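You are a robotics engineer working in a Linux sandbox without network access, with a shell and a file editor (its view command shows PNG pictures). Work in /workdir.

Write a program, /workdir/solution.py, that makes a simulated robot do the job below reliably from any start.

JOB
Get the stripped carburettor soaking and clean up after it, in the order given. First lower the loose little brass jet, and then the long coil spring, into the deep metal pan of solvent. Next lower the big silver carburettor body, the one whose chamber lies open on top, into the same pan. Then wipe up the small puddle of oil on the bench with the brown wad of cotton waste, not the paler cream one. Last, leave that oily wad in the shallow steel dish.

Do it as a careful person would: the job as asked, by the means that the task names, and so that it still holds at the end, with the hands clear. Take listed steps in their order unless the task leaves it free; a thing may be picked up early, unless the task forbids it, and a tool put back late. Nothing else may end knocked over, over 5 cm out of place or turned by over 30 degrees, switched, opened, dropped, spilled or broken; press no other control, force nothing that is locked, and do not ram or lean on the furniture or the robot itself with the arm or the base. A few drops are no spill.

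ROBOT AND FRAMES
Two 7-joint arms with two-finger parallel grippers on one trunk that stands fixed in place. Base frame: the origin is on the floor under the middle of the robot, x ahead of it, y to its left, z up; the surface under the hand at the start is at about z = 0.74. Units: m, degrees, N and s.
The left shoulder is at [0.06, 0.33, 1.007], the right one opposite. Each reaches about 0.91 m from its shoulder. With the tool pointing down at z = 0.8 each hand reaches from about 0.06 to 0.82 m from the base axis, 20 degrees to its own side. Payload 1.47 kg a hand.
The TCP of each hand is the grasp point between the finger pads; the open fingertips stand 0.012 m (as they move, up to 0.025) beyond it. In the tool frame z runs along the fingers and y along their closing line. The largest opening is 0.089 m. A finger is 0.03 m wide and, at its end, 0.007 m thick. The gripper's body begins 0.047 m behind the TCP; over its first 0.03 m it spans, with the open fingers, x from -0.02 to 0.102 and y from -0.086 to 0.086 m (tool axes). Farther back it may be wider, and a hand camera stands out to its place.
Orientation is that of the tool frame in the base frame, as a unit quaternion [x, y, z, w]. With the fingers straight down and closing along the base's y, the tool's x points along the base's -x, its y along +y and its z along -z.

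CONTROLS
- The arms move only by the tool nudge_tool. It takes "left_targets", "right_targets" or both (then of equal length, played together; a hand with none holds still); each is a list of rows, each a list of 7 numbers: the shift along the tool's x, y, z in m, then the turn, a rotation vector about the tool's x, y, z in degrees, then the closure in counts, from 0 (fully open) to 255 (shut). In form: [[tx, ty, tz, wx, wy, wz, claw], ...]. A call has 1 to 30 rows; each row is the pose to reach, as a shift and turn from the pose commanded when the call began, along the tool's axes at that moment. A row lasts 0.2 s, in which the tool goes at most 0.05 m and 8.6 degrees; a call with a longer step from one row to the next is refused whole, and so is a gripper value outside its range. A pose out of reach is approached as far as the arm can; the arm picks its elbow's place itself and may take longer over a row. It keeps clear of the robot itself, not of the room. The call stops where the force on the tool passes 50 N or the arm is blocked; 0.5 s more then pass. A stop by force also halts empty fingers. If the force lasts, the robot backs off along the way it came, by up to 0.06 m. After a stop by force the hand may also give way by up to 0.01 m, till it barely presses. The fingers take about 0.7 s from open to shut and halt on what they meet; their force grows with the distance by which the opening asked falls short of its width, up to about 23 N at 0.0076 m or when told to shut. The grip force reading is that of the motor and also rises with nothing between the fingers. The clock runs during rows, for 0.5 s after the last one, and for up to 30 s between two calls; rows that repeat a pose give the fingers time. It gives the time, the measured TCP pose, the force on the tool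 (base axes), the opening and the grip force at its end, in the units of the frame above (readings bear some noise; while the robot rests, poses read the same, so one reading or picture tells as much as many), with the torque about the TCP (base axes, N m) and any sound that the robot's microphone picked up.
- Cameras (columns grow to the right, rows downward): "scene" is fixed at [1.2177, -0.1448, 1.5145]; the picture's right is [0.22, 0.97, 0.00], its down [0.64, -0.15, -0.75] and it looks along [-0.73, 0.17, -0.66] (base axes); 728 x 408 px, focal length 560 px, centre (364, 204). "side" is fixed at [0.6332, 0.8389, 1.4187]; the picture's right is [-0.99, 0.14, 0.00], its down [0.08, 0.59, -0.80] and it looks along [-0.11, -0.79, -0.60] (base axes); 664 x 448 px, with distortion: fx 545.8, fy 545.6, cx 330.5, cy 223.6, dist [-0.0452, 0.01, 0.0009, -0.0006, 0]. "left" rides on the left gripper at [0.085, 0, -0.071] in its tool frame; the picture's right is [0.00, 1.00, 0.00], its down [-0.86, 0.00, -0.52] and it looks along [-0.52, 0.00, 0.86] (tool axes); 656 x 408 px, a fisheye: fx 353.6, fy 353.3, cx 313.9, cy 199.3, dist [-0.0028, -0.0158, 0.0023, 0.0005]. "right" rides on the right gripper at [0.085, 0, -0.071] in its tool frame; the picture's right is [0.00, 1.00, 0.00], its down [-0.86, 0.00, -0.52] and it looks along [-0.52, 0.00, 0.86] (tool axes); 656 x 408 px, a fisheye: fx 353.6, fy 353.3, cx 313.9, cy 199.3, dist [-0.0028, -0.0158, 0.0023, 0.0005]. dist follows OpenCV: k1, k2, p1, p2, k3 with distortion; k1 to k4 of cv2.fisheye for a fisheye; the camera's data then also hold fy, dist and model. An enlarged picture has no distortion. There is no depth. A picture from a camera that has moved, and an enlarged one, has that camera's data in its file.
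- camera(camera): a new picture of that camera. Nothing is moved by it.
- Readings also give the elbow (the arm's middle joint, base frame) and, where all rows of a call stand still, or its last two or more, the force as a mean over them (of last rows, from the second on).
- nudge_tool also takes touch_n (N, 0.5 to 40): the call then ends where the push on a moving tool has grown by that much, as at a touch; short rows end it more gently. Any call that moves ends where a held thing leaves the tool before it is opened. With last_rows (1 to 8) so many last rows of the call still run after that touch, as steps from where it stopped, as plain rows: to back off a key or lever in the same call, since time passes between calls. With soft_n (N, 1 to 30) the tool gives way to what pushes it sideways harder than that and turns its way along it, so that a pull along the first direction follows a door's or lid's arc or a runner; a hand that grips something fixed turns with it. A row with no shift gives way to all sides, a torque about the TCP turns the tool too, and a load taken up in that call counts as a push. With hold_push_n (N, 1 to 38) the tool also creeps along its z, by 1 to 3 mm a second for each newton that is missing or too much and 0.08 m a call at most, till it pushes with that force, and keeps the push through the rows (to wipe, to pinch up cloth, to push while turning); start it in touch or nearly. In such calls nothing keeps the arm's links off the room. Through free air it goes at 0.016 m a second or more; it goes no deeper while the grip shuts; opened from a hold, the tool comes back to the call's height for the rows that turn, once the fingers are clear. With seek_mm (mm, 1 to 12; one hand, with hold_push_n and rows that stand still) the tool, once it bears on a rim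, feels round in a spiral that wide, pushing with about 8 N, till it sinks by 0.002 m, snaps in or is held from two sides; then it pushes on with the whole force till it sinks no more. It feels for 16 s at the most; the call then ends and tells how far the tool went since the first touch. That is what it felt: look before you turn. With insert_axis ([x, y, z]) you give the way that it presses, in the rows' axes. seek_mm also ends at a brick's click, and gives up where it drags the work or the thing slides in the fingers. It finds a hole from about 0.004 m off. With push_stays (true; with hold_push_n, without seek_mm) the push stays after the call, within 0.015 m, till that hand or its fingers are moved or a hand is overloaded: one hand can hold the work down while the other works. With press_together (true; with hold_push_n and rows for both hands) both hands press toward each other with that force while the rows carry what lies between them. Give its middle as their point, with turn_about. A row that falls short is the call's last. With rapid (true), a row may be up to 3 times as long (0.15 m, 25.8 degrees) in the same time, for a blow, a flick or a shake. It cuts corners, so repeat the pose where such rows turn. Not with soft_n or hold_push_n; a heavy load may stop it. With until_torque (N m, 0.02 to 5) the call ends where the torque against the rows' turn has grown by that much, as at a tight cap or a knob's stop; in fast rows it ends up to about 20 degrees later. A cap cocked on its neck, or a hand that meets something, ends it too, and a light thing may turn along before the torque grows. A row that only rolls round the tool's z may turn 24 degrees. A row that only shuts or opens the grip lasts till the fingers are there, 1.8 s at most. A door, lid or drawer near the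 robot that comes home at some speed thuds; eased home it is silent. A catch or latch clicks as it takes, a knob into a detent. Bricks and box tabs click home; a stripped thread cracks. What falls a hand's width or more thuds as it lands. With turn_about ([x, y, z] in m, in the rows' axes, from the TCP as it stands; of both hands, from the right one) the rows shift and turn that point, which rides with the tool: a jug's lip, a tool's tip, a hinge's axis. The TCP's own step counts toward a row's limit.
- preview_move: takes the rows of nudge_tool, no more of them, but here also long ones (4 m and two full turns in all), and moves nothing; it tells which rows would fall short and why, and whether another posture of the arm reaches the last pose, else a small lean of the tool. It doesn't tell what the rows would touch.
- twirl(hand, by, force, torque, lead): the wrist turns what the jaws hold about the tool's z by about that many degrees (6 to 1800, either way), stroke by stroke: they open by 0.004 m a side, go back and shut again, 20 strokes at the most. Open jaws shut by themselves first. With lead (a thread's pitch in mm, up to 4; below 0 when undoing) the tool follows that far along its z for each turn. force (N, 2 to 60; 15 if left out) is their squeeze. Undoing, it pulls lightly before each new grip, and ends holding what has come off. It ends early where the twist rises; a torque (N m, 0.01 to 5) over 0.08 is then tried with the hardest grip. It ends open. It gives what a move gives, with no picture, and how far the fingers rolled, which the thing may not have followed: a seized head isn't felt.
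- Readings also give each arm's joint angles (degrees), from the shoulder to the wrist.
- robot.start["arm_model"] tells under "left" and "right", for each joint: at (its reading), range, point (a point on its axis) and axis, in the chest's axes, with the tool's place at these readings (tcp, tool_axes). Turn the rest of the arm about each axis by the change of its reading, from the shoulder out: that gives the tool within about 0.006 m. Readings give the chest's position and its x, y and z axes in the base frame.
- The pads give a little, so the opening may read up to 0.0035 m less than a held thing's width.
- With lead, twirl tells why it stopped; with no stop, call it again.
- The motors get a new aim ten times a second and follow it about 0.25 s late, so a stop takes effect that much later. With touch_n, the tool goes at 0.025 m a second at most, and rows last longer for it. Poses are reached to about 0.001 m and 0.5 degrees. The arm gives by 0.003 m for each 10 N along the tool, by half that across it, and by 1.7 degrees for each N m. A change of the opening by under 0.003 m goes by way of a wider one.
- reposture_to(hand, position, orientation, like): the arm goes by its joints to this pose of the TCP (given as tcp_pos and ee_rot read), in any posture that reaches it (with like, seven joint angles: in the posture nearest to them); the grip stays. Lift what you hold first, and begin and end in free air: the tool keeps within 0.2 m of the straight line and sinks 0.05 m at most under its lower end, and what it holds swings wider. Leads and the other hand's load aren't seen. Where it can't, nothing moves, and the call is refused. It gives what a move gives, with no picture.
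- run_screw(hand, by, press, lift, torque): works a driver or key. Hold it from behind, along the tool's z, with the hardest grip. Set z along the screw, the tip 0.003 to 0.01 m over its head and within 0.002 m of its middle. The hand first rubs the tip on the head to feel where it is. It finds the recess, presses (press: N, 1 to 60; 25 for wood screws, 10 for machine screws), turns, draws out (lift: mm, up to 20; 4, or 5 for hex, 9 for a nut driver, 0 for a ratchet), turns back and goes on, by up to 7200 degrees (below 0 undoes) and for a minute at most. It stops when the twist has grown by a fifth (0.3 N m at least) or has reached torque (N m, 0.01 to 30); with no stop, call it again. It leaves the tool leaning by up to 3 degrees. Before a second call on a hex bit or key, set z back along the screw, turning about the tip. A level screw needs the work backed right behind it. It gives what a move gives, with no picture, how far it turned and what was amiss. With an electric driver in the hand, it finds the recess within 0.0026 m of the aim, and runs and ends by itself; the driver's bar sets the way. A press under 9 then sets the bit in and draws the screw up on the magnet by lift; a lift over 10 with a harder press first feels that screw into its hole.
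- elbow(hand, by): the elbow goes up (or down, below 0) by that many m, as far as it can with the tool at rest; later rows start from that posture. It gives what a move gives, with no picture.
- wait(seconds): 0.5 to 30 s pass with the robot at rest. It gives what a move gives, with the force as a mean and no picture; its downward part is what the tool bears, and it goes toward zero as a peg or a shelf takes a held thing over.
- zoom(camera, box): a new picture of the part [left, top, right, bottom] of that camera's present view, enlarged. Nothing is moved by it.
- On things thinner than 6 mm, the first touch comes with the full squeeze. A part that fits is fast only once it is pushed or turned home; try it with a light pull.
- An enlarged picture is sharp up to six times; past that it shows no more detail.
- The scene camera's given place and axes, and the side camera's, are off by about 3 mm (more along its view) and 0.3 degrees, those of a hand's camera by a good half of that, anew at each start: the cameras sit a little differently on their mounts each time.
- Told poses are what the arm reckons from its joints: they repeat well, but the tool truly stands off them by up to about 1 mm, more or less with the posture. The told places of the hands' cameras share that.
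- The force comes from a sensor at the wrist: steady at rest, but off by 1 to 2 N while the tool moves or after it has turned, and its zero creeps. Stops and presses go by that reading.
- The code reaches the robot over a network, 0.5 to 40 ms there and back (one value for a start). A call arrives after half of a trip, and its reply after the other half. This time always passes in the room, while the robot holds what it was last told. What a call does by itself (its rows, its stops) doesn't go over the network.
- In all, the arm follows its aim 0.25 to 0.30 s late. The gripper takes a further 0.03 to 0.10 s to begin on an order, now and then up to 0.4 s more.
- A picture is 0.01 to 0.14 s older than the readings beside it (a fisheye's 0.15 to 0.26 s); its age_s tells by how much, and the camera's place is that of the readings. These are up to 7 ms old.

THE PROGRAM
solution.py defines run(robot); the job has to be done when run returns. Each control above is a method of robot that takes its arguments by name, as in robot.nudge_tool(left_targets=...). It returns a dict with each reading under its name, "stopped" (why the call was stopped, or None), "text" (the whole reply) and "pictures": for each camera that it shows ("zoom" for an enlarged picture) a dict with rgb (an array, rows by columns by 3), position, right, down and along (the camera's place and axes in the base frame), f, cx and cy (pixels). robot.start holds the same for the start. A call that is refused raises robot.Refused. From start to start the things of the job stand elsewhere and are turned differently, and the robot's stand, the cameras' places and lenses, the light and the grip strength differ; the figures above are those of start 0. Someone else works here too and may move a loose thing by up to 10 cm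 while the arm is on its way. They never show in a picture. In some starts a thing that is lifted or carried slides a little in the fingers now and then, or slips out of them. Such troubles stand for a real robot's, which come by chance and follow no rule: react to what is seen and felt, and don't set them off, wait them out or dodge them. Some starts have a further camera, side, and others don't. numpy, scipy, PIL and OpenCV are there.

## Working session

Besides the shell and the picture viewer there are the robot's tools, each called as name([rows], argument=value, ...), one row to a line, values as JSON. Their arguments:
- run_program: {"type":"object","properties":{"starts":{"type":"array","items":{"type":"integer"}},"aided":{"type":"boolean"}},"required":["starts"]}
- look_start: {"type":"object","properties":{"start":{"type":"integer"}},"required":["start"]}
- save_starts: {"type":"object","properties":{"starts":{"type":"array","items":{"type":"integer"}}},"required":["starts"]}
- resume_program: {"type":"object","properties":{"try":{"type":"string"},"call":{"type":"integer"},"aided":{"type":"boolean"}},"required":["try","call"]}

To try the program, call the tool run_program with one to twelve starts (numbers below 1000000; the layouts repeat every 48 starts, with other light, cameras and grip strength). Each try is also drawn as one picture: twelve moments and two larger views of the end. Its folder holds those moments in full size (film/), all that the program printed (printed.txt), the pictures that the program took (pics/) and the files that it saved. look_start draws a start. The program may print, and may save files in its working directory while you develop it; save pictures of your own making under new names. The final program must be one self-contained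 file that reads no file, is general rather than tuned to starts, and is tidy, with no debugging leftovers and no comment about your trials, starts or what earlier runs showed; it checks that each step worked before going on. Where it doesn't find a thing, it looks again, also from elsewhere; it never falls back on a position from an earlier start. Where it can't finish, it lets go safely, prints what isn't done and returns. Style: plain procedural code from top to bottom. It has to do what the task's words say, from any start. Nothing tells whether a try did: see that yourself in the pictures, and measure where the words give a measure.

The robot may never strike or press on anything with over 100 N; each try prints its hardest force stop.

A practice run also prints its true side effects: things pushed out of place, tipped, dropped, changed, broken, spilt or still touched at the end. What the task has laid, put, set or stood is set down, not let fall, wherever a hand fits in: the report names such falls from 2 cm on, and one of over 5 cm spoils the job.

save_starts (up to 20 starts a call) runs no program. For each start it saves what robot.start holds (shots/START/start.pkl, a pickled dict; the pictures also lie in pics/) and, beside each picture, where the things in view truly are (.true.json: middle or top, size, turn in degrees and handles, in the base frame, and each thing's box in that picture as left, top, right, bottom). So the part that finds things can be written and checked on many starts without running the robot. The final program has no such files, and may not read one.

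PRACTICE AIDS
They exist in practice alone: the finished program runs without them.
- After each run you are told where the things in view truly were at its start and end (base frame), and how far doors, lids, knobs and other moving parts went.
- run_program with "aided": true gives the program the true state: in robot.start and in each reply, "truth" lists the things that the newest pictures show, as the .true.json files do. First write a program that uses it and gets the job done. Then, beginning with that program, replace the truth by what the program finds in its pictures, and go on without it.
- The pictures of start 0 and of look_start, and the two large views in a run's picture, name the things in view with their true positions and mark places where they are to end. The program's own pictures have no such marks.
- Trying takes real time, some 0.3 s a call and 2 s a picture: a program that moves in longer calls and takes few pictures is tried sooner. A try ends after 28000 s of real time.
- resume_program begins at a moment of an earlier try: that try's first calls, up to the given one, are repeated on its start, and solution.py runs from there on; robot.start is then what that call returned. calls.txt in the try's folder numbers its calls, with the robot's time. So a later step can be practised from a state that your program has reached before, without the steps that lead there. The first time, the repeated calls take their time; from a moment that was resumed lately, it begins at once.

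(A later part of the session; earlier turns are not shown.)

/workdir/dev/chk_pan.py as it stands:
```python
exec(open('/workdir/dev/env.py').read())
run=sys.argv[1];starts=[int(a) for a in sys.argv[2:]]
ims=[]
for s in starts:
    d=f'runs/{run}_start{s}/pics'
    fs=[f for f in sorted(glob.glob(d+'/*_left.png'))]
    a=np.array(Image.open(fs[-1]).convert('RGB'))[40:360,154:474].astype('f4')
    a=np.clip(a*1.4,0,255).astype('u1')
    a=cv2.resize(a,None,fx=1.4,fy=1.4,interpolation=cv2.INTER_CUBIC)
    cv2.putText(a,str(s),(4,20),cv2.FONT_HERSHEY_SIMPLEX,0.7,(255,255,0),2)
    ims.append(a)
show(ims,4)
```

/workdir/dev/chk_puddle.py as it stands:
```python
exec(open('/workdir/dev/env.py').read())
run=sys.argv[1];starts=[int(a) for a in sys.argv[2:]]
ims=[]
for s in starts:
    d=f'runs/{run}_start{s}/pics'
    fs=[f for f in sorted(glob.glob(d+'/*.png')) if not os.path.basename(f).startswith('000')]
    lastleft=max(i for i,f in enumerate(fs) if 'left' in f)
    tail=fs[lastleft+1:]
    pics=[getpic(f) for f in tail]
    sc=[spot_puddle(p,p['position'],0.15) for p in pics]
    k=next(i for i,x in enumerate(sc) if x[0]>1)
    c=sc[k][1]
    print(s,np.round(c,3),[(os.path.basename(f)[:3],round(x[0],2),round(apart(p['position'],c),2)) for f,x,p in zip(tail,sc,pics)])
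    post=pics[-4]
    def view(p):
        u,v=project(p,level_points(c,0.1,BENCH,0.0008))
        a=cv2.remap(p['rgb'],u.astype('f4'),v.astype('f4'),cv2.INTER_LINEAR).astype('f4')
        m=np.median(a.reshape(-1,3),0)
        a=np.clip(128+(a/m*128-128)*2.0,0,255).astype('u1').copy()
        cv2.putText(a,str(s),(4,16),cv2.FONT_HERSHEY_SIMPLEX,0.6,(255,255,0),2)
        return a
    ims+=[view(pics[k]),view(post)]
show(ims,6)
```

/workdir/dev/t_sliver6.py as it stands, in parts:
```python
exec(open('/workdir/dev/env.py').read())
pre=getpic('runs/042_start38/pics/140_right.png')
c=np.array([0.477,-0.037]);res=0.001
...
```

View /workdir/dev/m.png

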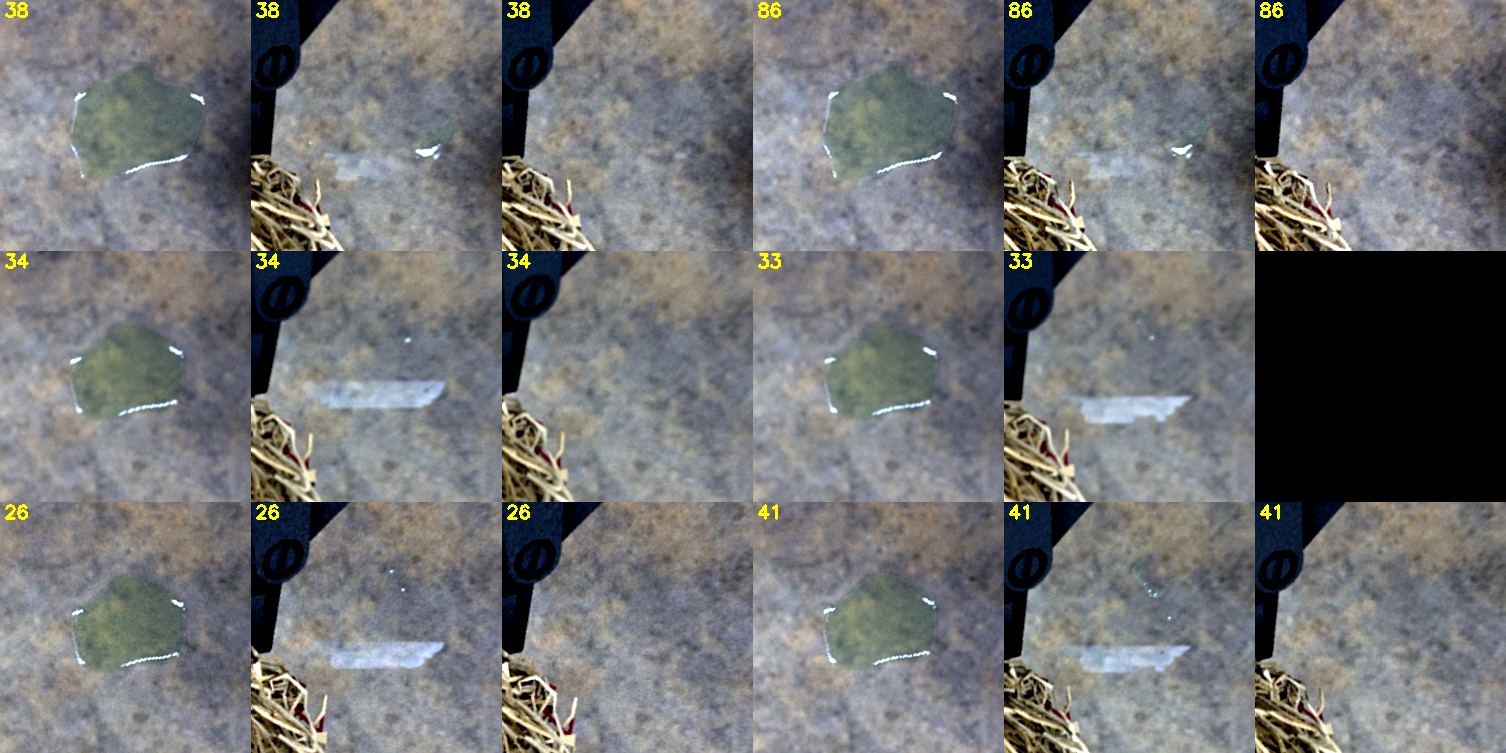

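```bash
cd /workdir && diff dev/final_v41.py solution.py | head -120; awk 'length>120' solution.py | wc -l; python3 -m pyflakes solution.py 2>&1 | head; grep -n "room_to_wipe\|dev_run\|open(" solution.py; cp solution.py dev/final_v44.py; ls runs | sed 's/.*start//' | sort -n | uniq | tr '\n' ' '; ls shots | tr '\n' ' '
```

```text
1142,1153c1142,1159
<     """Places on the bench round the puddle's that show oil, or None if the bench there is clean."""
<     res = 0.001
<     oil = oil_mask(hide_pan(look(robot, "right", puddle, 1.02)), puddle, 0.085, res)
<     oil = cv2.morphologyEx(oil & disc(0.085, res), cv2.MORPH_OPEN, disc(0.003, res))
<     return puddle + (np.argwhere(oil) - len(oil) // 2) * res if oil.sum() * res ** 2 > 1.5e-4 else None
< 
< 
< def room_to_wipe(xy, yaw):
<     """How near the hand or the wad, wiping at that place, comes to the pan or the dish."""
<     wad = np.linspace(at(xy - unit(yaw) * 0.06, BENCH), at(xy + unit(yaw) * 0.06, BENCH), 7)
<     points = np.vstack([hand_outline(at(xy, BENCH + 0.03), tool_rot(yaw), WAD_WIDTH), wad])
<     return min(wall_gap(points, "pan", PAN_RADIUS, PAN_RIM), wall_gap(points, "dish", DISH_RADIUS, DISH_RIM))
---
>     """Places round the puddle's that show oil, by its tint or by white glints on a thin streak; else None."""
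>     half, res = 0.085, 0.001
>     pic = hide_pan(look(robot, "right", puddle, 1.02))
>     oil = cv2.morphologyEx(oil_mask(pic, puddle, half, res) & disc(half, res), cv2.MORPH_OPEN, disc(0.003, res))
>     if oil.sum() * res ** 2 < 1.5e-4:
>         light, red, olive, seen = top_view(pic, puddle, half, BENCH, res)
>         oil = (detail(light, seen, 2) > 0.15) & (olive + 1.6 * red < -0.05) & (disc(half, res) > 0)
>     return puddle + (np.argwhere(oil) - len(oil) // 2) * res if oil.sum() > 3 else None
> 
> 
> def with_room(xy, yaw):
>     """The place, moved away from the pan and the dish till the wiping hand and the wad clear them."""
>     wad = np.linspace(at(unit(yaw) * -0.06, BENCH), at(unit(yaw) * 0.06, BENCH), 7)
>     points = np.vstack([hand_outline((BENCH + 0.027) * UP, tool_rot(yaw), WAD_WIDTH), wad])
>     for name, radius, rim in (("pan", PAN_RADIUS, PAN_RIM), ("dish", DISH_RADIUS, DISH_RIM)):
>         while wall_gap(points + at(xy, 0), name, radius, rim) < 0.012:
>             xy = xy + unit(heading(xy - places[name][0])) * 0.002
>     return xy
1157c1163
<     """A path that draws the wad broadside to and fro over the oil and a margin round it, cut back where room lacks.
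---
>     """Strokes that draw the wad broadside to and fro over the oil and a margin round it, bent where room lacks.
1159c1165
<     Gives how much was cut, the path's corners and the hand's turn.
---
>     Gives how far they were bent, the strokes and the hand's turn.
1161c1167
<     axes, middle, cut = np.array([unit(yaw), unit(yaw + 90)]), oil.mean(0), 0
---
>     axes = np.array([unit(yaw), unit(yaw + 90)])
1166,1170c1172,1174
<     for corner in corners:
<         while room_to_wipe(corner, yaw) < 0.02 and apart(corner, middle) > 0.02:
<             corner += unit(heading(middle - corner)) * 0.003
<             cut += 0.003
<     return cut, corners, tool_rot(yaw)
---
>     straight = [np.linspace(a, b, 2 + int(apart(a, b) / 0.008)) for a, b in zip(corners, corners[1:])]
>     strokes = [np.array([with_room(xy, yaw) for xy in stroke]) for stroke in straight]
>     return apart(np.vstack(strokes).T, np.vstack(straight).T).sum(), strokes, tool_rot(yaw)
1175c1179
<     yaws = outward("right", oil.mean(0)) + np.array([0, 30, -30, 60, -60, 90])
---
>     yaws = outward("right", oil.mean(0)) + np.array([0, 30, -30, 60, -60, 90, -90])
1177c1181
<     down = fingertips_at(at(strokes[0], BENCH + 0.002), rot, WAD_WIDTH)[0]
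---
>     down = fingertips_at(at(strokes[0][0], BENCH + 0.002), rot, WAD_WIDTH)[0]
1181,1182c1185,1187
<         for xy in [*strokes[1:], *strokes[-2::-1]]:
<             if not (holding("right") and move(robot, "right", at(xy, level), rot, step=0.008)):
---
>         for stroke in strokes + [stroke[::-1] for stroke in reversed(strokes)]:
>             poses = [(at(xy, level), rot) for xy in (*stroke[1:], stroke[-1])]
>             if not (holding("right") and play(robot, "right", poses)):
0
python3.13: No module named pyflakes
0 1 2 3 4 5 6 7 8 9 10 11 12 13 14 15 16 17 18 19 20 21 22 23 24 25 26 27 28 29 30 31 32 33 34 35 36 37 38 39 40 41 42 43 48 49 50 51 52 53 54 55 56 57 58 59 60 61 62 63 64 65 66 67 86 96 97 99 109 0 1 10 11 12 13 14 15 16 17 18 19 2 3 4 5 6 7 8 9 
```

run_program(starts=[44,45,46,47,134,196,198,205,208,211,203,200])

```text
start 44: the program ran to its end; ended at 295 s after 155 calls; force stops 0; side effects: none; picture: runs/044_start44/film.png
truly, at the start (base frame, m): main jet middle [0.346, -0.01, 0.743], turned -90.0 degrees; wash pan middle [0.593, 0.171, 0.791], turned -91.0 degrees; slide spring middle [0.273, 0.166, 0.748], turned -41.0 degrees; stripped carburettor middle [0.805, 0.243, 0.785], turned -164.0 degrees; oily cotton waste middle [0.667, -0.084, 0.756]; steel parts dish middle [0.305, -0.215, 0.761], turned 28.0 degrees
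truly, at the end (base frame, m): main jet middle [0.644, 0.157, 0.747], turned -105.0 degrees; wash pan middle [0.593, 0.171, 0.791], turned -91.0 degrees; slide spring middle [0.61, 0.228, 0.809], turned -22.0 degrees; stripped carburettor middle [0.589, 0.168, 0.789], turned -164.0 degrees; oily cotton waste middle [0.309, -0.22, 0.77]; steel parts dish middle [0.305, -0.215, 0.761], turned 28.0 degrees; pebble middle [0.512, 0.597, 0.742], turned -40.0 degrees; sweet wrapper middle [0.533, 0.609, 0.74], its own corners [[0.511, 0.606, 0.74], [0.549, 0.595, 0.74], [0.555, 0.612, 0.74], [0.516, 0.624, 0.74]], 100% lying open; big screwdriver middle [0.607, -0.311, 0.753], turned 33.0 degrees; fallen leaf middle [0.32, 0.78, 0.742], turned 153.0 degrees; choke knob middle [0.582, 0.213, 0.797], slid to 0.0 (shut 0.0, open 0.013); idle screw middle [0.546, 0.181, 0.823], turned to 180.0 degrees (shut 0.0, open 540.0); throttle lever middle [0.556, 0.193, 0.791], turned to -0.0 degrees (shut 0.0, open 75.0)
truly, parts that move: idle screw turns from 0 (shut) to 540 (open) degrees: 180 at the start, 180 to 180 on the way, 180 at the end; throttle lever turns from 0 (shut) to 75 (open) degrees: -0 at the start, -0 to -0 on the way, -0 at the end; choke knob slides from 0 (shut) to 13 (open) mm: 0 at the start, 0 to 0 on the way, 0 at the end
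All done.

start 45: the program ran to its end; ended at 299 s after 158 calls; force stops 0; side effects: none; picture: runs/044_start45/film.png
truly, at the start (base frame, m): main jet middle [0.346, -0.01, 0.743], turned -90.0 degrees; wash pan middle [0.5, 0.21, 0.791], turned -90.0 degrees; slide spring middle [0.277, 0.218, 0.748], turned 40.0 degrees; stripped carburettor middle [0.673, 0.124, 0.785], turned 107.0 degrees; oily cotton waste middle [0.667, -0.084, 0.756]; steel parts dish middle [0.3, -0.259, 0.761], turned 151.0 degrees; pilot jet middle [0.671, 0.131, 0.823], turned 107.0 degrees; idle screw middle [0.685, 0.167, 0.819], turned to 180.0 degrees (shut 0.0, open 540.0)
truly, at the end (base frame, m): main jet middle [0.551, 0.196, 0.747], turned -105.0 degrees; wash pan middle [0.5, 0.21, 0.791], turned -90.0 degrees; slide spring middle [0.517, 0.269, 0.809], turned -10.0 degrees; stripped carburettor middle [0.493, 0.206, 0.789], turned 108.0 degrees; oily cotton waste middle [0.296, -0.261, 0.77]; steel parts dish middle [0.3, -0.259, 0.761], turned 151.0 degrees; pebble middle [0.512, 0.597, 0.742], turned -40.0 degrees; sweet wrapper middle [0.533, 0.609, 0.74], its own corners [[0.511, 0.606, 0.74], [0.549, 0.595, 0.74], [0.555, 0.612, 0.74], [0.517, 0.624, 0.74]], 100% lying open; fallen leaf middle [0.255, 0.692, 0.742], turned -125.0 degrees; big screwdriver middle [0.607, -0.311, 0.753], turned 33.0 degrees; fallen leaf middle [0.32, 0.78, 0.742], turned 153.0 degrees; idle screw middle [0.504, 0.249, 0.823], turned to 180.0 degrees (shut 0.0, open 540.0); pilot jet middle [0.49, 0.213, 0.827], turned 108.0 degrees; throttle lever middle [0.517, 0.24, 0.791], turned to -0.0 degrees (shut 0.0, open 75.0); choke knob middle [0.538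, 0.214, 0.797], slid to 0.0 (shut 0.0, open 0.013)
truly, parts that move: idle screw turns from 0 (shut) to 540 (open) degrees: 180 at the start, 180 to 180 on the way, 180 at the end; choke knob slides from 0 (shut) to 13 (open) mm: 0 at the start, 0 to 0 on the way, 0 at the end; throttle lever turns from 0 (shut) to 75 (open) degrees: -0 at the start, -0 to -0 on the way, -0 at the end
All done.

start 46: the program ran to its end; ended at 292 s after 155 calls; force stops 0; side effects: none; picture: runs/044_start46/film.png
truly, at the start (base frame, m): main jet middle [0.396, -0.01, 0.743], turned -90.0 degrees; wash pan middle [0.569, 0.255, 0.791], turned 177.0 degrees; slide spring middle [0.427, 0.119, 0.748], turned -163.0 degrees; stripped carburettor middle [0.701, 0.033, 0.785], turned -172.0 degrees; oily cotton waste middle [0.717, -0.084, 0.756]; steel parts dish middle [0.359, -0.246, 0.761], turned 99.0 degrees; idle screw middle [0.66, 0.052, 0.819], turned to 180.0 degrees (shut 0.0, open 540.0)
truly, at the end (base frame, m): main jet middle [0.623, 0.244, 0.747], turned -98.0 degrees; wash pan middle [0.569, 0.255, 0.791], turned 177.0 degrees; slide spring middle [0.615, 0.315, 0.809], turned 141.0 degrees; stripped carburettor middle [0.566, 0.249, 0.789], turned -171.0 degrees; oily cotton waste middle [0.352, -0.245, 0.77]; steel parts dish middle [0.359, -0.246, 0.761], turned 99.0 degrees; pebble middle [0.562, 0.597, 0.742], turned -40.0 degrees; sweet wrapper middle [0.583, 0.609, 0.74], its own corners [[0.561, 0.606, 0.74], [0.599, 0.595, 0.74], [0.605, 0.612, 0.74], [0.566, 0.624, 0.74]], 100% lying open; fallen leaf middle [0.37, 0.78, 0.742], turned 153.0 degrees; idle screw middle [0.524, 0.267, 0.823], turned to 180.0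 degrees (shut 0.0, open 540.0); big screwdriver middle [0.657, -0.311, 0.753], turned 33.0 degrees; throttle lever middle [0.536, 0.278, 0.791], turned to -0.0 degrees (shut 0.0, open 75.0); pilot jet middle [0.558, 0.248, 0.827], turned -171.0 degrees
truly, parts that move: idle screw turns from 0 (shut) to 540 (open) degrees: 180 at the start, 180 to 180 on the way, 180 at the end; throttle lever turns from 0 (shut) to 75 (open) degrees: -0 at the start, -0 to -0 on the way, -0 at the end; choke knob slides from 0 (shut) to 13 (open) mm: 0 at the start, 0 to 0 on the way, -0 at the end
All done.

start 47: the program ran to its end; ended at 321 s after 164 calls; force stops 0; side effects: none; picture: runs/044_start47/film.png
truly, at the start (base frame, m): main jet middle [0.396, -0.06, 0.743], turned -90.0 degrees; wash pan middle [0.603, 0.297, 0.791], turned 30.0 degrees; slide spring middle [0.289, 0.042, 0.748], turned 8.0 degrees; stripped carburettor middle [0.828, 0.258, 0.785], turned 153.0 degrees; oily cotton waste middle [0.717, -0.134, 0.756]; steel parts dish middle [0.382, -0.255, 0.761], turned -40.0 degrees; big screwdriver middle [0.656, -0.361, 0.753], turned 33.0 degrees
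truly, at the end (base frame, m): main jet middle [0.654, 0.297, 0.747], turned -93.0 degrees; wash pan middle [0.603, 0.297, 0.791], turned 30.0 degrees; slide spring middle [0.605, 0.354, 0.809], turned -15.0 degrees; stripped carburettor middle [0.595, 0.291, 0.789], turned 153.0 degrees; oily cotton waste middle [0.377, -0.255, 0.77]; steel parts dish middle [0.382, -0.255, 0.761], turned -40.0 degrees; fallen leaf middle [0.305, 0.642, 0.742], turned -125.0 degrees; pebble middle [0.562, 0.547, 0.742], turned -40.0 degrees; fallen leaf middle [0.37, 0.73, 0.742], turned 153.0 degrees; sweet wrapper middle [0.583, 0.559, 0.74], its own corners [[0.561, 0.556, 0.74], [0.599, 0.545, 0.74], [0.605, 0.562, 0.74], [0.567, 0.574, 0.74]], 100% lying open; idle screw middle [0.573, 0.33, 0.823], turned to 180.0 degrees (shut 0.0, open 540.0); big screwdriver middle [0.656, -0.361, 0.753], turned 33.0 degrees; throttle lever middle [0.588, 0.332, 0.791], turned to -0.0 degrees (shut 0.0, open 75.0); pilot jet middle [0.589, 0.295, 0.827], turned 153.0 degrees
truly, parts that move: idle screw turns from 0 (shut) to 540 (open) degrees: 180 at the start, 180 to 180 on the way, 180 at the end; throttle lever turns from 0 (shut) to 75 (open) degrees: -0 at the start, -0 to -0 on the way, -0 at the end; choke knob slides from 0 (shut) to 13 (open) mm: 0 at the start, 0 to 0 on the way, 0 at the end
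All done.

start 134: the program ran to its end; ended at 312 s after 163 calls; force stops 0; side effects: none; picture: runs/044_start134/film.png
truly, at the start (base frame, m): main jet middle [0.346, -0.01, 0.743], turned -90.0 degrees; wash pan middle [0.521, 0.174, 0.791], turned -33.0 degrees; slide spring middle [0.356, 0.339, 0.748], turned 95.0 degrees; stripped carburettor middle [0.763, 0.244, 0.785], turned 130.0 degrees; oily cotton waste middle [0.667, -0.084, 0.756]; steel parts dish middle [0.345, -0.373, 0.761], turned -43.0 degrees; big screwdriver middle [0.607, -0.311, 0.753], turned 33.0 degrees; idle screw middle [0.757, 0.288, 0.819], turned to 180.0 degrees (shut 0.0, open 540.0)
truly, at the end (base frame, m): main jet middle [0.57, 0.16, 0.747], turned -108.0 degrees; wash pan middle [0.521, 0.174, 0.791], turned -33.0 degrees; slide spring middle [0.55, 0.243, 0.809], turned 157.0 degrees; stripped carburettor middle [0.516, 0.17, 0.789], turned 132.0 degrees; oily cotton waste middle [0.339, -0.372, 0.77]; steel parts dish middle [0.345, -0.373, 0.761], turned -43.0 degrees; pebble middle [0.512, 0.597, 0.742], turned -40.0 degrees; sweet wrapper middle [0.533, 0.609, 0.74], its own corners [[0.511, 0.606, 0.74], [0.549, 0.595, 0.74], [0.555, 0.612, 0.74], [0.517, 0.624, 0.74]], 100% lying open; fallen leaf middle [0.255, 0.692, 0.742], turned -125.0 degrees; big screwdriver middle [0.607, -0.311, 0.753], turned 33.0 degrees; fallen leaf middle [0.32, 0.78, 0.742], turned 153.0 degrees; idle screw middle [0.509, 0.214, 0.823], turned to 180.0 degrees (shut 0.0, open 540.0); throttle lever middle [0.524, 0.21, 0.791], turned to -0.0 degrees (shut 0.0, open 75.0); pilot jet middle [0.511, 0.175, 0.827], turned 132.0 degrees
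truly, parts that move: idle screw turns from 0 (shut) to 540 (open) degrees: 180 at the start, 180 to 180 on the way, 180 at the end; choke knob slides from 0 (shut) to 13 (open) mm: 0 at the start, 0 to 0 on the way, 0 at the end; throttle lever turns from 0 (shut) to 75 (open) degrees: -0 at the start, -0 to -0 on the way, -0 at the end
All done.

start 196: the program ran to its end; ended at 299 s after 153 calls; force stops 0; side effects: none; picture: runs/044_start196/film.png
truly, at the start (base frame, m): main jet middle [0.346, -0.06, 0.743], turned -90.0 degrees; wash pan middle [0.536, 0.296, 0.791], turned 45.0 degrees; slide spring middle [0.256, 0.015, 0.748], turned 44.0 degrees; stripped carburettor middle [0.551, 0.065, 0.785], turned 131.0 degrees; oily cotton waste middle [0.667, -0.134, 0.756]; steel parts dish middle [0.298, -0.199, 0.761], turned 149.0 degrees; idle screw middle [0.545, 0.109, 0.819], turned to 180.0 degrees (shut 0.0, open 540.0); throttle lever middle [0.56, 0.106, 0.787], turned to -0.0 degrees (shut 0.0, open 75.0); choke knob middle [0.59, 0.09, 0.793], slid to 0.0 (shut 0.0, open 0.013)
truly, at the end (base frame, m): main jet middle [0.589, 0.291, 0.747], turned -95.0 degrees; wash pan middle [0.536, 0.296, 0.791], turned 45.0 degrees; slide spring middle [0.544, 0.364, 0.809], turned 177.0 degrees; stripped carburettor middle [0.531, 0.289, 0.789], turned 132.0 degrees; oily cotton waste middle [0.298, -0.203, 0.77]; steel parts dish middle [0.298, -0.199, 0.761], turned 150.0 degrees; pebble middle [0.512, 0.547, 0.742], turned -40.0 degrees; sweet wrapper middle [0.533, 0.559, 0.74], its own corners [[0.511, 0.556, 0.74], [0.549, 0.545, 0.74], [0.555, 0.562, 0.74], [0.516, 0.574, 0.74]], 100% lying open; fallen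 leaf middle [0.255, 0.642, 0.742], turned -125.0 degrees; idle screw middle [0.523, 0.334, 0.823], turned to 180.0 degrees (shut 0.0, open 540.0); big screwdriver middle [0.607, -0.361, 0.753], turned 33.0 degrees; fallen leaf middle [0.32, 0.73, 0.742], turned 153.0 degrees; throttle lever middle [0.538, 0.33, 0.791], turned to -0.0 degrees (shut 0.0, open 75.0); pilot jet middle [0.526, 0.295, 0.827], turned 132.0 degrees; choke knob middle [0.569, 0.315, 0.797], slid to -0.0 (shut 0.0, open 0.013)
truly, parts that move: idle screw turns from 0 (shut) to 540 (open) degrees: 180 at the start, 180 to 180 on the way, 180 at the end; throttle lever turns from 0 (shut) to 75 (open) degrees: -0 at the start, -0 to -0 on the way, -0 at the end; choke knob slides from 0 (shut) to 13 (open) mm: 0 at the start, 0 to 0 on the way, -0 at the end
All done.

start 198: the program ran to its end; ended at 343 s after 181 calls; force stops 0; side effects: none; picture: runs/044_start198/film.png
truly, at the start (base frame, m): main jet middle [0.396, 0.04, 0.743], turned -90.0 degrees; wash pan middle [0.581, 0.242, 0.791], turned 5.0 degrees; slide spring middle [0.286, 0.11, 0.748], turned -33.0 degrees; stripped carburettor middle [0.852, 0.294, 0.785], turned 88.0 degrees; oily cotton waste middle [0.717, -0.034, 0.756]; steel parts dish middle [0.344, -0.188, 0.761], turned -38.0 degrees; big screwdriver middle [0.657, -0.261, 0.753], turned 33.0 degrees
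truly, at the end (base frame, m): main jet middle [0.632, 0.238, 0.747], turned -99.0 degrees; wash pan middle [0.581, 0.242, 0.791], turned 5.0 degrees; slide spring middle [0.588, 0.294, 0.772], turned -8.0 degrees; stripped carburettor middle [0.57, 0.242, 0.789], turned 43.0 degrees; oily cotton waste middle [0.342, -0.191, 0.77]; steel parts dish middle [0.344, -0.188, 0.761], turned -38.0 degrees; pebble middle [0.562, 0.647, 0.742], turned -40.0 degrees; sweet wrapper middle [0.583, 0.659, 0.74], its own corners [[0.561, 0.656, 0.74], [0.599, 0.645, 0.74], [0.605, 0.662, 0.74], [0.567, 0.674, 0.74]], 100% lying open; fallen leaf middle [0.37, 0.83, 0.742], turned 153.0 degrees; pilot jet middle [0.575, 0.247, 0.827], turned 43.0 degrees; big screwdriver middle [0.657, -0.261, 0.753], turned 33.0 degrees; idle screw middle [0.614, 0.25, 0.823], turned to 180.0 degrees (shut 0.0, open 540.0); throttle lever middle [0.611, 0.234, 0.791], turned to -0.0 degrees (shut 0.0, open 75.0); choke knob middle [0.597, 0.204, 0.797], slid to 0.0 (shut 0.0, open 0.013)
truly, parts that move: idle screw turns from 0 (shut) to 540 (open) degrees: 180 at the start, 180 to 180 on the way, 180 at the end; choke knob slides from 0 (shut) to 13 (open) mm: 0 at the start, 0 to 0 on the way, 0 at the end; throttle lever turns from 0 (shut) to 75 (open) degrees: -0 at the start, -0 to -0 on the way, -0 at the end
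All done.

start 205: the program ran to its end; ended at 298 s after 155 calls; force stops 0; side effects: none; picture: runs/044_start205/film.png
truly, at the start (base frame, m): main jet middle [0.346, -0.01, 0.743], turned -90.0 degrees; wash pan middle [0.496, 0.292, 0.791], turned 3.0 degrees; slide spring middle [0.326, 0.268, 0.748], turned -7.0 degrees; stripped carburettor middle [0.692, 0.307, 0.785], turned 70.0 degrees; oily cotton waste middle [0.667, -0.084, 0.756]; steel parts dish middle [0.37, -0.326, 0.761], turned 168.0 degrees; idle screw middle [0.728, 0.334, 0.819], turned to 180.0 degrees (shut 0.0, open 540.0)
truly, at the end (base frame, m): main jet middle [0.547, 0.286, 0.747], turned -96.0 degrees; wash pan middle [0.496, 0.292, 0.791], turned 3.0 degrees; slide spring middle [0.494, 0.356, 0.809], turned -17.0 degrees; stripped carburettor middle [0.487, 0.288, 0.789], turned 70.0 degrees; oily cotton waste middle [0.364, -0.324, 0.77]; steel parts dish middle [0.37, -0.326, 0.761], turned 168.0 degrees; pebble middle [0.512, 0.597, 0.742], turned -40.0 degrees; sweet wrapper middle [0.533, 0.609, 0.74], its own corners [[0.511, 0.606, 0.74], [0.549, 0.595, 0.74], [0.555, 0.612, 0.74], [0.516, 0.624, 0.74]], 100% lying open; idle screw middle [0.522, 0.315, 0.823], turned to 180.0 degrees (shut 0.0, open 540.0); pilot jet middle [0.489, 0.295, 0.827], turned 70.0 degrees; fallen leaf middle [0.255, 0.692, 0.742], turned -125.0 degrees; big screwdriver middle [0.607, -0.311, 0.753], turned 33.0 degrees; throttle lever middle [0.526, 0.3, 0.791], turned to -0.0 degrees (shut 0.0, open 75.0); fallen leaf middle [0.32, 0.78, 0.742], turned 153.0 degrees; choke knob middle [0.527, 0.266, 0.797], slid to 0.0 (shut 0.0, open 0.013)
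truly, parts that move: idle screw turns from 0 (shut) to 540 (open) degrees: 180 at the start, 180 to 180 on the way, 180 at the end; throttle lever turns from 0 (shut) to 75 (open) degrees: -0 at the start, -0 to -0 on the way, -0 at the end; choke knob slides from 0 (shut) to 13 (open) mm: 0 at the start, 0 to 0 on the way, 0 at the end
All done.

start 208: the program ran to its end; ended at 301 s after 155 calls; force stops 0; side effects: none; picture: runs/044_start208/film.png
truly, at the start (base frame, m): main jet middle [0.446, -0.01, 0.743], turned -90.0 degrees; wash pan middle [0.658, 0.305, 0.791], turned -140.0 degrees; slide spring middle [0.366, 0.236, 0.748], turned 31.0 degrees; stripped carburettor middle [0.725, 0.05, 0.785], turned 7.0 degrees; oily cotton waste middle [0.767, -0.084, 0.756]; steel parts dish middle [0.461, -0.242, 0.761], turned 32.0 degrees
truly, at the end (base frame, m): main jet middle [0.707, 0.304, 0.747], turned -92.0 degrees; wash pan middle [0.658, 0.305, 0.791], turned -140.0 degrees; slide spring middle [0.66, 0.372, 0.809], turned -4.0 degrees; stripped carburettor middle [0.647, 0.304, 0.789], turned 6.0 degrees; oily cotton waste middle [0.452, -0.239, 0.771]; steel parts dish middle [0.461, -0.242, 0.761], turned 32.0 degrees; fallen leaf middle [0.355, 0.692, 0.742], turned -125.0 degrees; pebble middle [0.612, 0.597, 0.742], turned -40.0 degrees; fallen leaf middle [0.42, 0.78, 0.742], turned 153.0 degrees; sweet wrapper middle [0.633, 0.609, 0.74], its own corners [[0.611, 0.606, 0.74], [0.649, 0.595, 0.74], [0.655, 0.612, 0.74], [0.617, 0.624, 0.74]], 100% lying open; big screwdriver middle [0.707, -0.311, 0.753], turned 33.0 degrees; idle screw middle [0.687, 0.284, 0.823], turned to 180.0 degrees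 (shut 0.0, open 540.0); choke knob middle [0.646, 0.258, 0.797], slid to 0.0 (shut 0.0, open 0.013); throttle lever middle [0.675, 0.274, 0.791], turned to -0.0 degrees (shut 0.0, open 75.0)
truly, parts that move: choke knob slides from 0 (shut) to 13 (open) mm: 0 at the start, 0 to 0 on the way, 0 at the end; idle screw turns from 0 (shut) to 540 (open) degrees: 180 at the start, 180 to 180 on the way, 180 at the end; throttle lever turns from 0 (shut) to 75 (open) degrees: -0 at the start, -0 to -0 on the way, -0 at the end
All done.

start 211: the program ran to its end; ended at 314 s after 164 calls; force stops 0; side effects: none; picture: runs/044_start211/film.png
truly, at the start (base frame, m): main jet middle [0.446, -0.06, 0.743], turned -90.0 degrees; wash pan middle [0.698, 0.163, 0.791], turned -100.0 degrees; slide spring middle [0.447, 0.186, 0.748], turned -110.0 degrees; stripped carburettor middle [0.916, 0.221, 0.785], turned -174.0 degrees; oily cotton waste middle [0.767, -0.134, 0.756]; steel parts dish middle [0.47, -0.32, 0.761], turned -37.0 degrees
truly, at the end (base frame, m): main jet middle [0.747, 0.152, 0.747], turned -103.0 degrees; wash pan middle [0.698, 0.163, 0.791], turned -100.0 degrees; slide spring middle [0.717, 0.236, 0.809], turned -13.0 degrees; stripped carburettor middle [0.692, 0.158, 0.789], turned -174.0 degrees; oily cotton waste middle [0.463, -0.32, 0.77]; steel parts dish middle [0.47, -0.32, 0.761], turned -37.0 degrees; fallen leaf middle [0.355, 0.642, 0.742], turned -125.0 degrees; fallen leaf middle [0.42, 0.73, 0.742], turned 153.0 degrees; pebble middle [0.612, 0.547, 0.742], turned -40.0 degrees; sweet wrapper middle [0.633, 0.559, 0.74], its own corners [[0.611, 0.556, 0.74], [0.649, 0.545, 0.74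], [0.655, 0.562, 0.74], [0.617, 0.574, 0.74]], 100% lying open; big screwdriver middle [0.706, -0.361, 0.753], turned 33.0 degrees
truly, parts that move: idle screw turns from 0 (shut) to 540 (open) degrees: 180 at the start, 180 to 180 on the way, 180 at the end; throttle lever turns from 0 (shut) to 75 (open) degrees: -0 at the start, -0 to -0 on the way, -0 at the end; choke knob slides from 0 (shut) to 13 (open) mm: 0 at the start, 0 to 0 on the way, 0 at the end
All done.

start 203: the program ran to its end; ended at 328 s after 177 calls; force stops 0; side effects: none; picture: runs/044_start203/film.png
truly, at the start (base frame, m): main jet middle [0.396, -0.06, 0.743], turned -90.0 degrees; wash pan middle [0.575, 0.175, 0.791], turned 13.0 degrees; slide spring middle [0.366, 0.077, 0.748], turned 151.0 degrees; stripped carburettor middle [0.89, 0.196, 0.785], turned -61.0 degrees; oily cotton waste middle [0.717, -0.134, 0.756]; steel parts dish middle [0.416, -0.456, 0.761], turned 165.0 degrees; big screwdriver middle [0.657, -0.361, 0.753], turned 33.0 degrees
truly, at the end (base frame, m): main jet middle [0.625, 0.162, 0.747], turned -107.0 degrees; wash pan middle [0.575, 0.175, 0.791], turned 13.0 degrees; slide spring middle [0.59, 0.234, 0.809], turned 147.0 degrees; stripped carburettor middle [0.566, 0.176, 0.789], turned -46.0 degrees; oily cotton waste middle [0.412, -0.455, 0.77]; steel parts dish middle [0.416, -0.456, 0.761], turned 165.0 degrees; fallen leaf middle [0.305, 0.642, 0.742], turned -125.0 degrees; pebble middle [0.562, 0.547, 0.742], turned -40.0 degrees; fallen leaf middle [0.37, 0.73, 0.742], turned 153.0 degrees; sweet wrapper middle [0.583, 0.559, 0.74], its own corners [[0.561, 0.556, 0.74], [0.599, 0.545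, 0.74], [0.605, 0.562, 0.74], [0.566, 0.574, 0.74]], 100% lying open; big screwdriver middle [0.657, -0.361, 0.753], turned 33.0 degrees; pilot jet middle [0.571, 0.171, 0.827], turned -46.0 degrees
truly, parts that move: choke knob slides from 0 (shut) to 13 (open) mm: 0 at the start, 0 to 0 on the way, 0 at the end; idle screw turns from 0 (shut) to 540 (open) degrees: 180 at the start, 180 to 180 on the way, 180 at the end; throttle lever turns from 0 (shut) to 75 (open) degrees: -0 at the start, -0 to -0 on the way, -0 at the end
All done.

start 200: the program ran to its end; ended at 310 s after 154 calls; force stops 0; side effects: none; picture: runs/044_start200/film.png
truly, at the start (base frame, m): main jet middle [0.396, -0.01, 0.743], turned -90.0 degrees; wash pan middle [0.551, 0.275, 0.791], turned 179.0 degrees; slide spring middle [0.268, 0.064, 0.748], turned -79.0 degrees; stripped carburettor middle [0.715, 0.165, 0.785], turned 83.0 degrees; oily cotton waste middle [0.717, -0.084, 0.756]; steel parts dish middle [0.358, -0.152, 0.761], turned 64.0 degrees; pilot jet middle [0.716, 0.172, 0.823], turned 83.0 degrees
truly, at the end (base frame, m): main jet middle [0.606, 0.27, 0.747], turned -96.0 degrees; wash pan middle [0.551, 0.275, 0.791], turned 179.0 degrees; slide spring middle [0.559, 0.325, 0.809], turned -9.0 degrees; stripped carburettor middle [0.545, 0.268, 0.789], turned 83.0 degrees; oily cotton waste middle [0.36, -0.155, 0.77]; steel parts dish middle [0.358, -0.152, 0.761], turned 64.0 degrees; pebble middle [0.562, 0.597, 0.742], turned -40.0 degrees; sweet wrapper middle [0.583, 0.609, 0.74], its own corners [[0.561, 0.606, 0.74], [0.599, 0.595, 0.74], [0.605, 0.612, 0.74], [0.566, 0.624, 0.74]], 100% lying open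; fallen leaf middle [0.37, 0.78, 0.742], turned 153.0 degrees; idle screw middle [0.574, 0.303, 0.823], turned to 180.0 degrees (shut 0.0, open 540.0); pilot jet middle [0.546, 0.275, 0.827], turned 83.0 degrees; big screwdriver middle [0.657, -0.311, 0.753], turned 33.0 degrees; throttle lever middle [0.581, 0.289, 0.791], turned to -0.0 degrees (shut 0.0, open 75.0); choke knob middle [0.59, 0.256, 0.797], slid to 0.0 (shut 0.0, open 0.013)
truly, parts that move: idle screw turns from 0 (shut) to 540 (open) degrees: 180 at the start, 180 to 180 on the way, 180 at the end; throttle lever turns from 0 (shut) to 75 (open) degrees: -0 at the start, -0 to -0 on the way, -0 at the end; choke knob slides from 0 (shut) to 13 (open) mm: 0 at the start, 0 to 0 on the way, 0 at the end
All done.
```

```bash
cd /workdir; S="44 45 46 47 134 196 198 205 208 211 203 200"; python3 dev/chk_pan.py 044 $S && cp dev/m.png dev/m_pan.png; python3 dev/chk_puddle.py 044 $S | cut -c1-30; for s in $S; do echo -n "$s: "; ls runs/044_start$s/pics/*.png | xargs -n1 basename | grep -v 000_ | sed 's/_left.png/L/;s/_right.png/R/' | tr '\n' ' '; echo; done
```

```text
44 [ 0.48  -0.034] [('128', 2.
45 [ 0.483 -0.032] [('126', 2.
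46 [ 0.53  -0.029] [('127', 2.
47 [ 0.53  -0.084] [('138', 2.
134 [ 0.478 -0.04 ] [('126', 2
196 [ 0.476 -0.084] [('125', 2
198 [0.531 0.019] [('153', 2.3
205 [ 0.48  -0.032] [('127', 2
208 [ 0.581 -0.032] [('128', 2
211 [ 0.581 -0.082] [('138', 2
203 [ 0.531 -0.083] [('152', 2
200 [ 0.53  -0.033] [('127', 2
44: 007R 010R 014L 016L 018L 021L 023L 027R 030R 034L 038L 050L 059L 060L 063L 067L 078L 087L 088L 090L 091L 093L 096L 099L 114L 123L 124L 128R 130R 132R 136R 172R 174R 184R 187R 
45: 007R 010R 014L 016L 018L 021L 023L 027R 030R 034L 038L 050L 059L 060L 063L 067L 078L 087L 088L 090L 091L 093L 095L 099L 112L 122L 123L 126R 128R 130R 134R 175R 177R 187R 189R 
46: 007R 010R 014L 016L 018L 021L 023L 027R 030R 034L 038L 050L 059L 060L 063L 067L 078L 087L 088L 090L 091L 093L 095L 099L 113L 123L 124L 127R 129R 131R 135R 172R 174R 184R 186R 
47: 007R 010R 014L 016L 018L 021L 023L 027R 030R 034L 038L 043L 045L 049L 061L 070L 071L 074L 078L 089L 098L 099L 101L 102L 104L 106L 110L 124L 133L 134L 138R 140R 142R 145R 182R 184R 194R 196R 
134: 007R 010R 014L 016L 018L 021L 023L 027R 030R 034L 038L 049L 058L 059L 062L 066L 077L 086L 087L 089L 090L 092L 094L 098L 112L 122L 123L 126R 128R 130R 134R 180R 182R 192R 194R 
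196: 007R 010R 014L 016L 018L 021L 023L 027R 030R 034L 038L 050L 059L 060L 063L 067L 079L 087L 088L 091L 092L 094L 096L 099L 111L 121L 122L 125R 127R 129R 133R 170R 172R 182R 184R 
198: 007R 010R 014L 016L 018L 021L 023L 027R 030R 034L 038L 050L 059L 060L 063L 067L 078L 087L 088L 090L 091L 093L 095L 099L 115L 116L 118L 120L 124L 139L 148L 149L 153R 155R 157R 160R 201R 204R 213R 215R 
205: 007R 010R 014L 016L 018L 021L 023L 027R 030R 034L 038L 049L 059L 060L 063L 067L 078L 087L 088L 090L 091L 093L 095L 099L 113L 123L 124L 127R 129R 131R 135R 172R 174R 184R 186R 
208: 007R 010R 014L 016L 019L 021L 024L 028R 030R 034L 038L 050L 059L 060L 063L 067L 079L 087L 088L 091L 092L 094L 096L 100L 114L 123L 124L 128R 130R 132R 136R 172R 174R 184R 186R 
211: 007R 010R 014L 016L 018L 021L 023L 027R 030R 034L 038L 043L 045L 049L 061L 070L 071L 074L 078L 089L 098L 099L 101L 102L 104L 106L 110L 124L 133L 134L 138R 140R 142R 146R 182R 184R 194R 196R 
203: 007R 010R 014L 016L 018L 021L 023L 027R 030R 034L 038L 050L 059L 060L 063L 067L 078L 087L 088L 090L 091L 093L 096L 099L 115L 116L 118L 120L 123L 139L 148L 149L 152R 155R 157R 160R 197R 199R 209R 211R 
200: 007R 010R 014L 016L 018L 021L 023L 027R 030R 034L 038L 049L 059L 060L 063L 067L 079L 087L 088L 091L 092L 094L 096L 100L 113L 123L 124L 127R 129R 131R 135R 172R 174R 184R 186R 
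```

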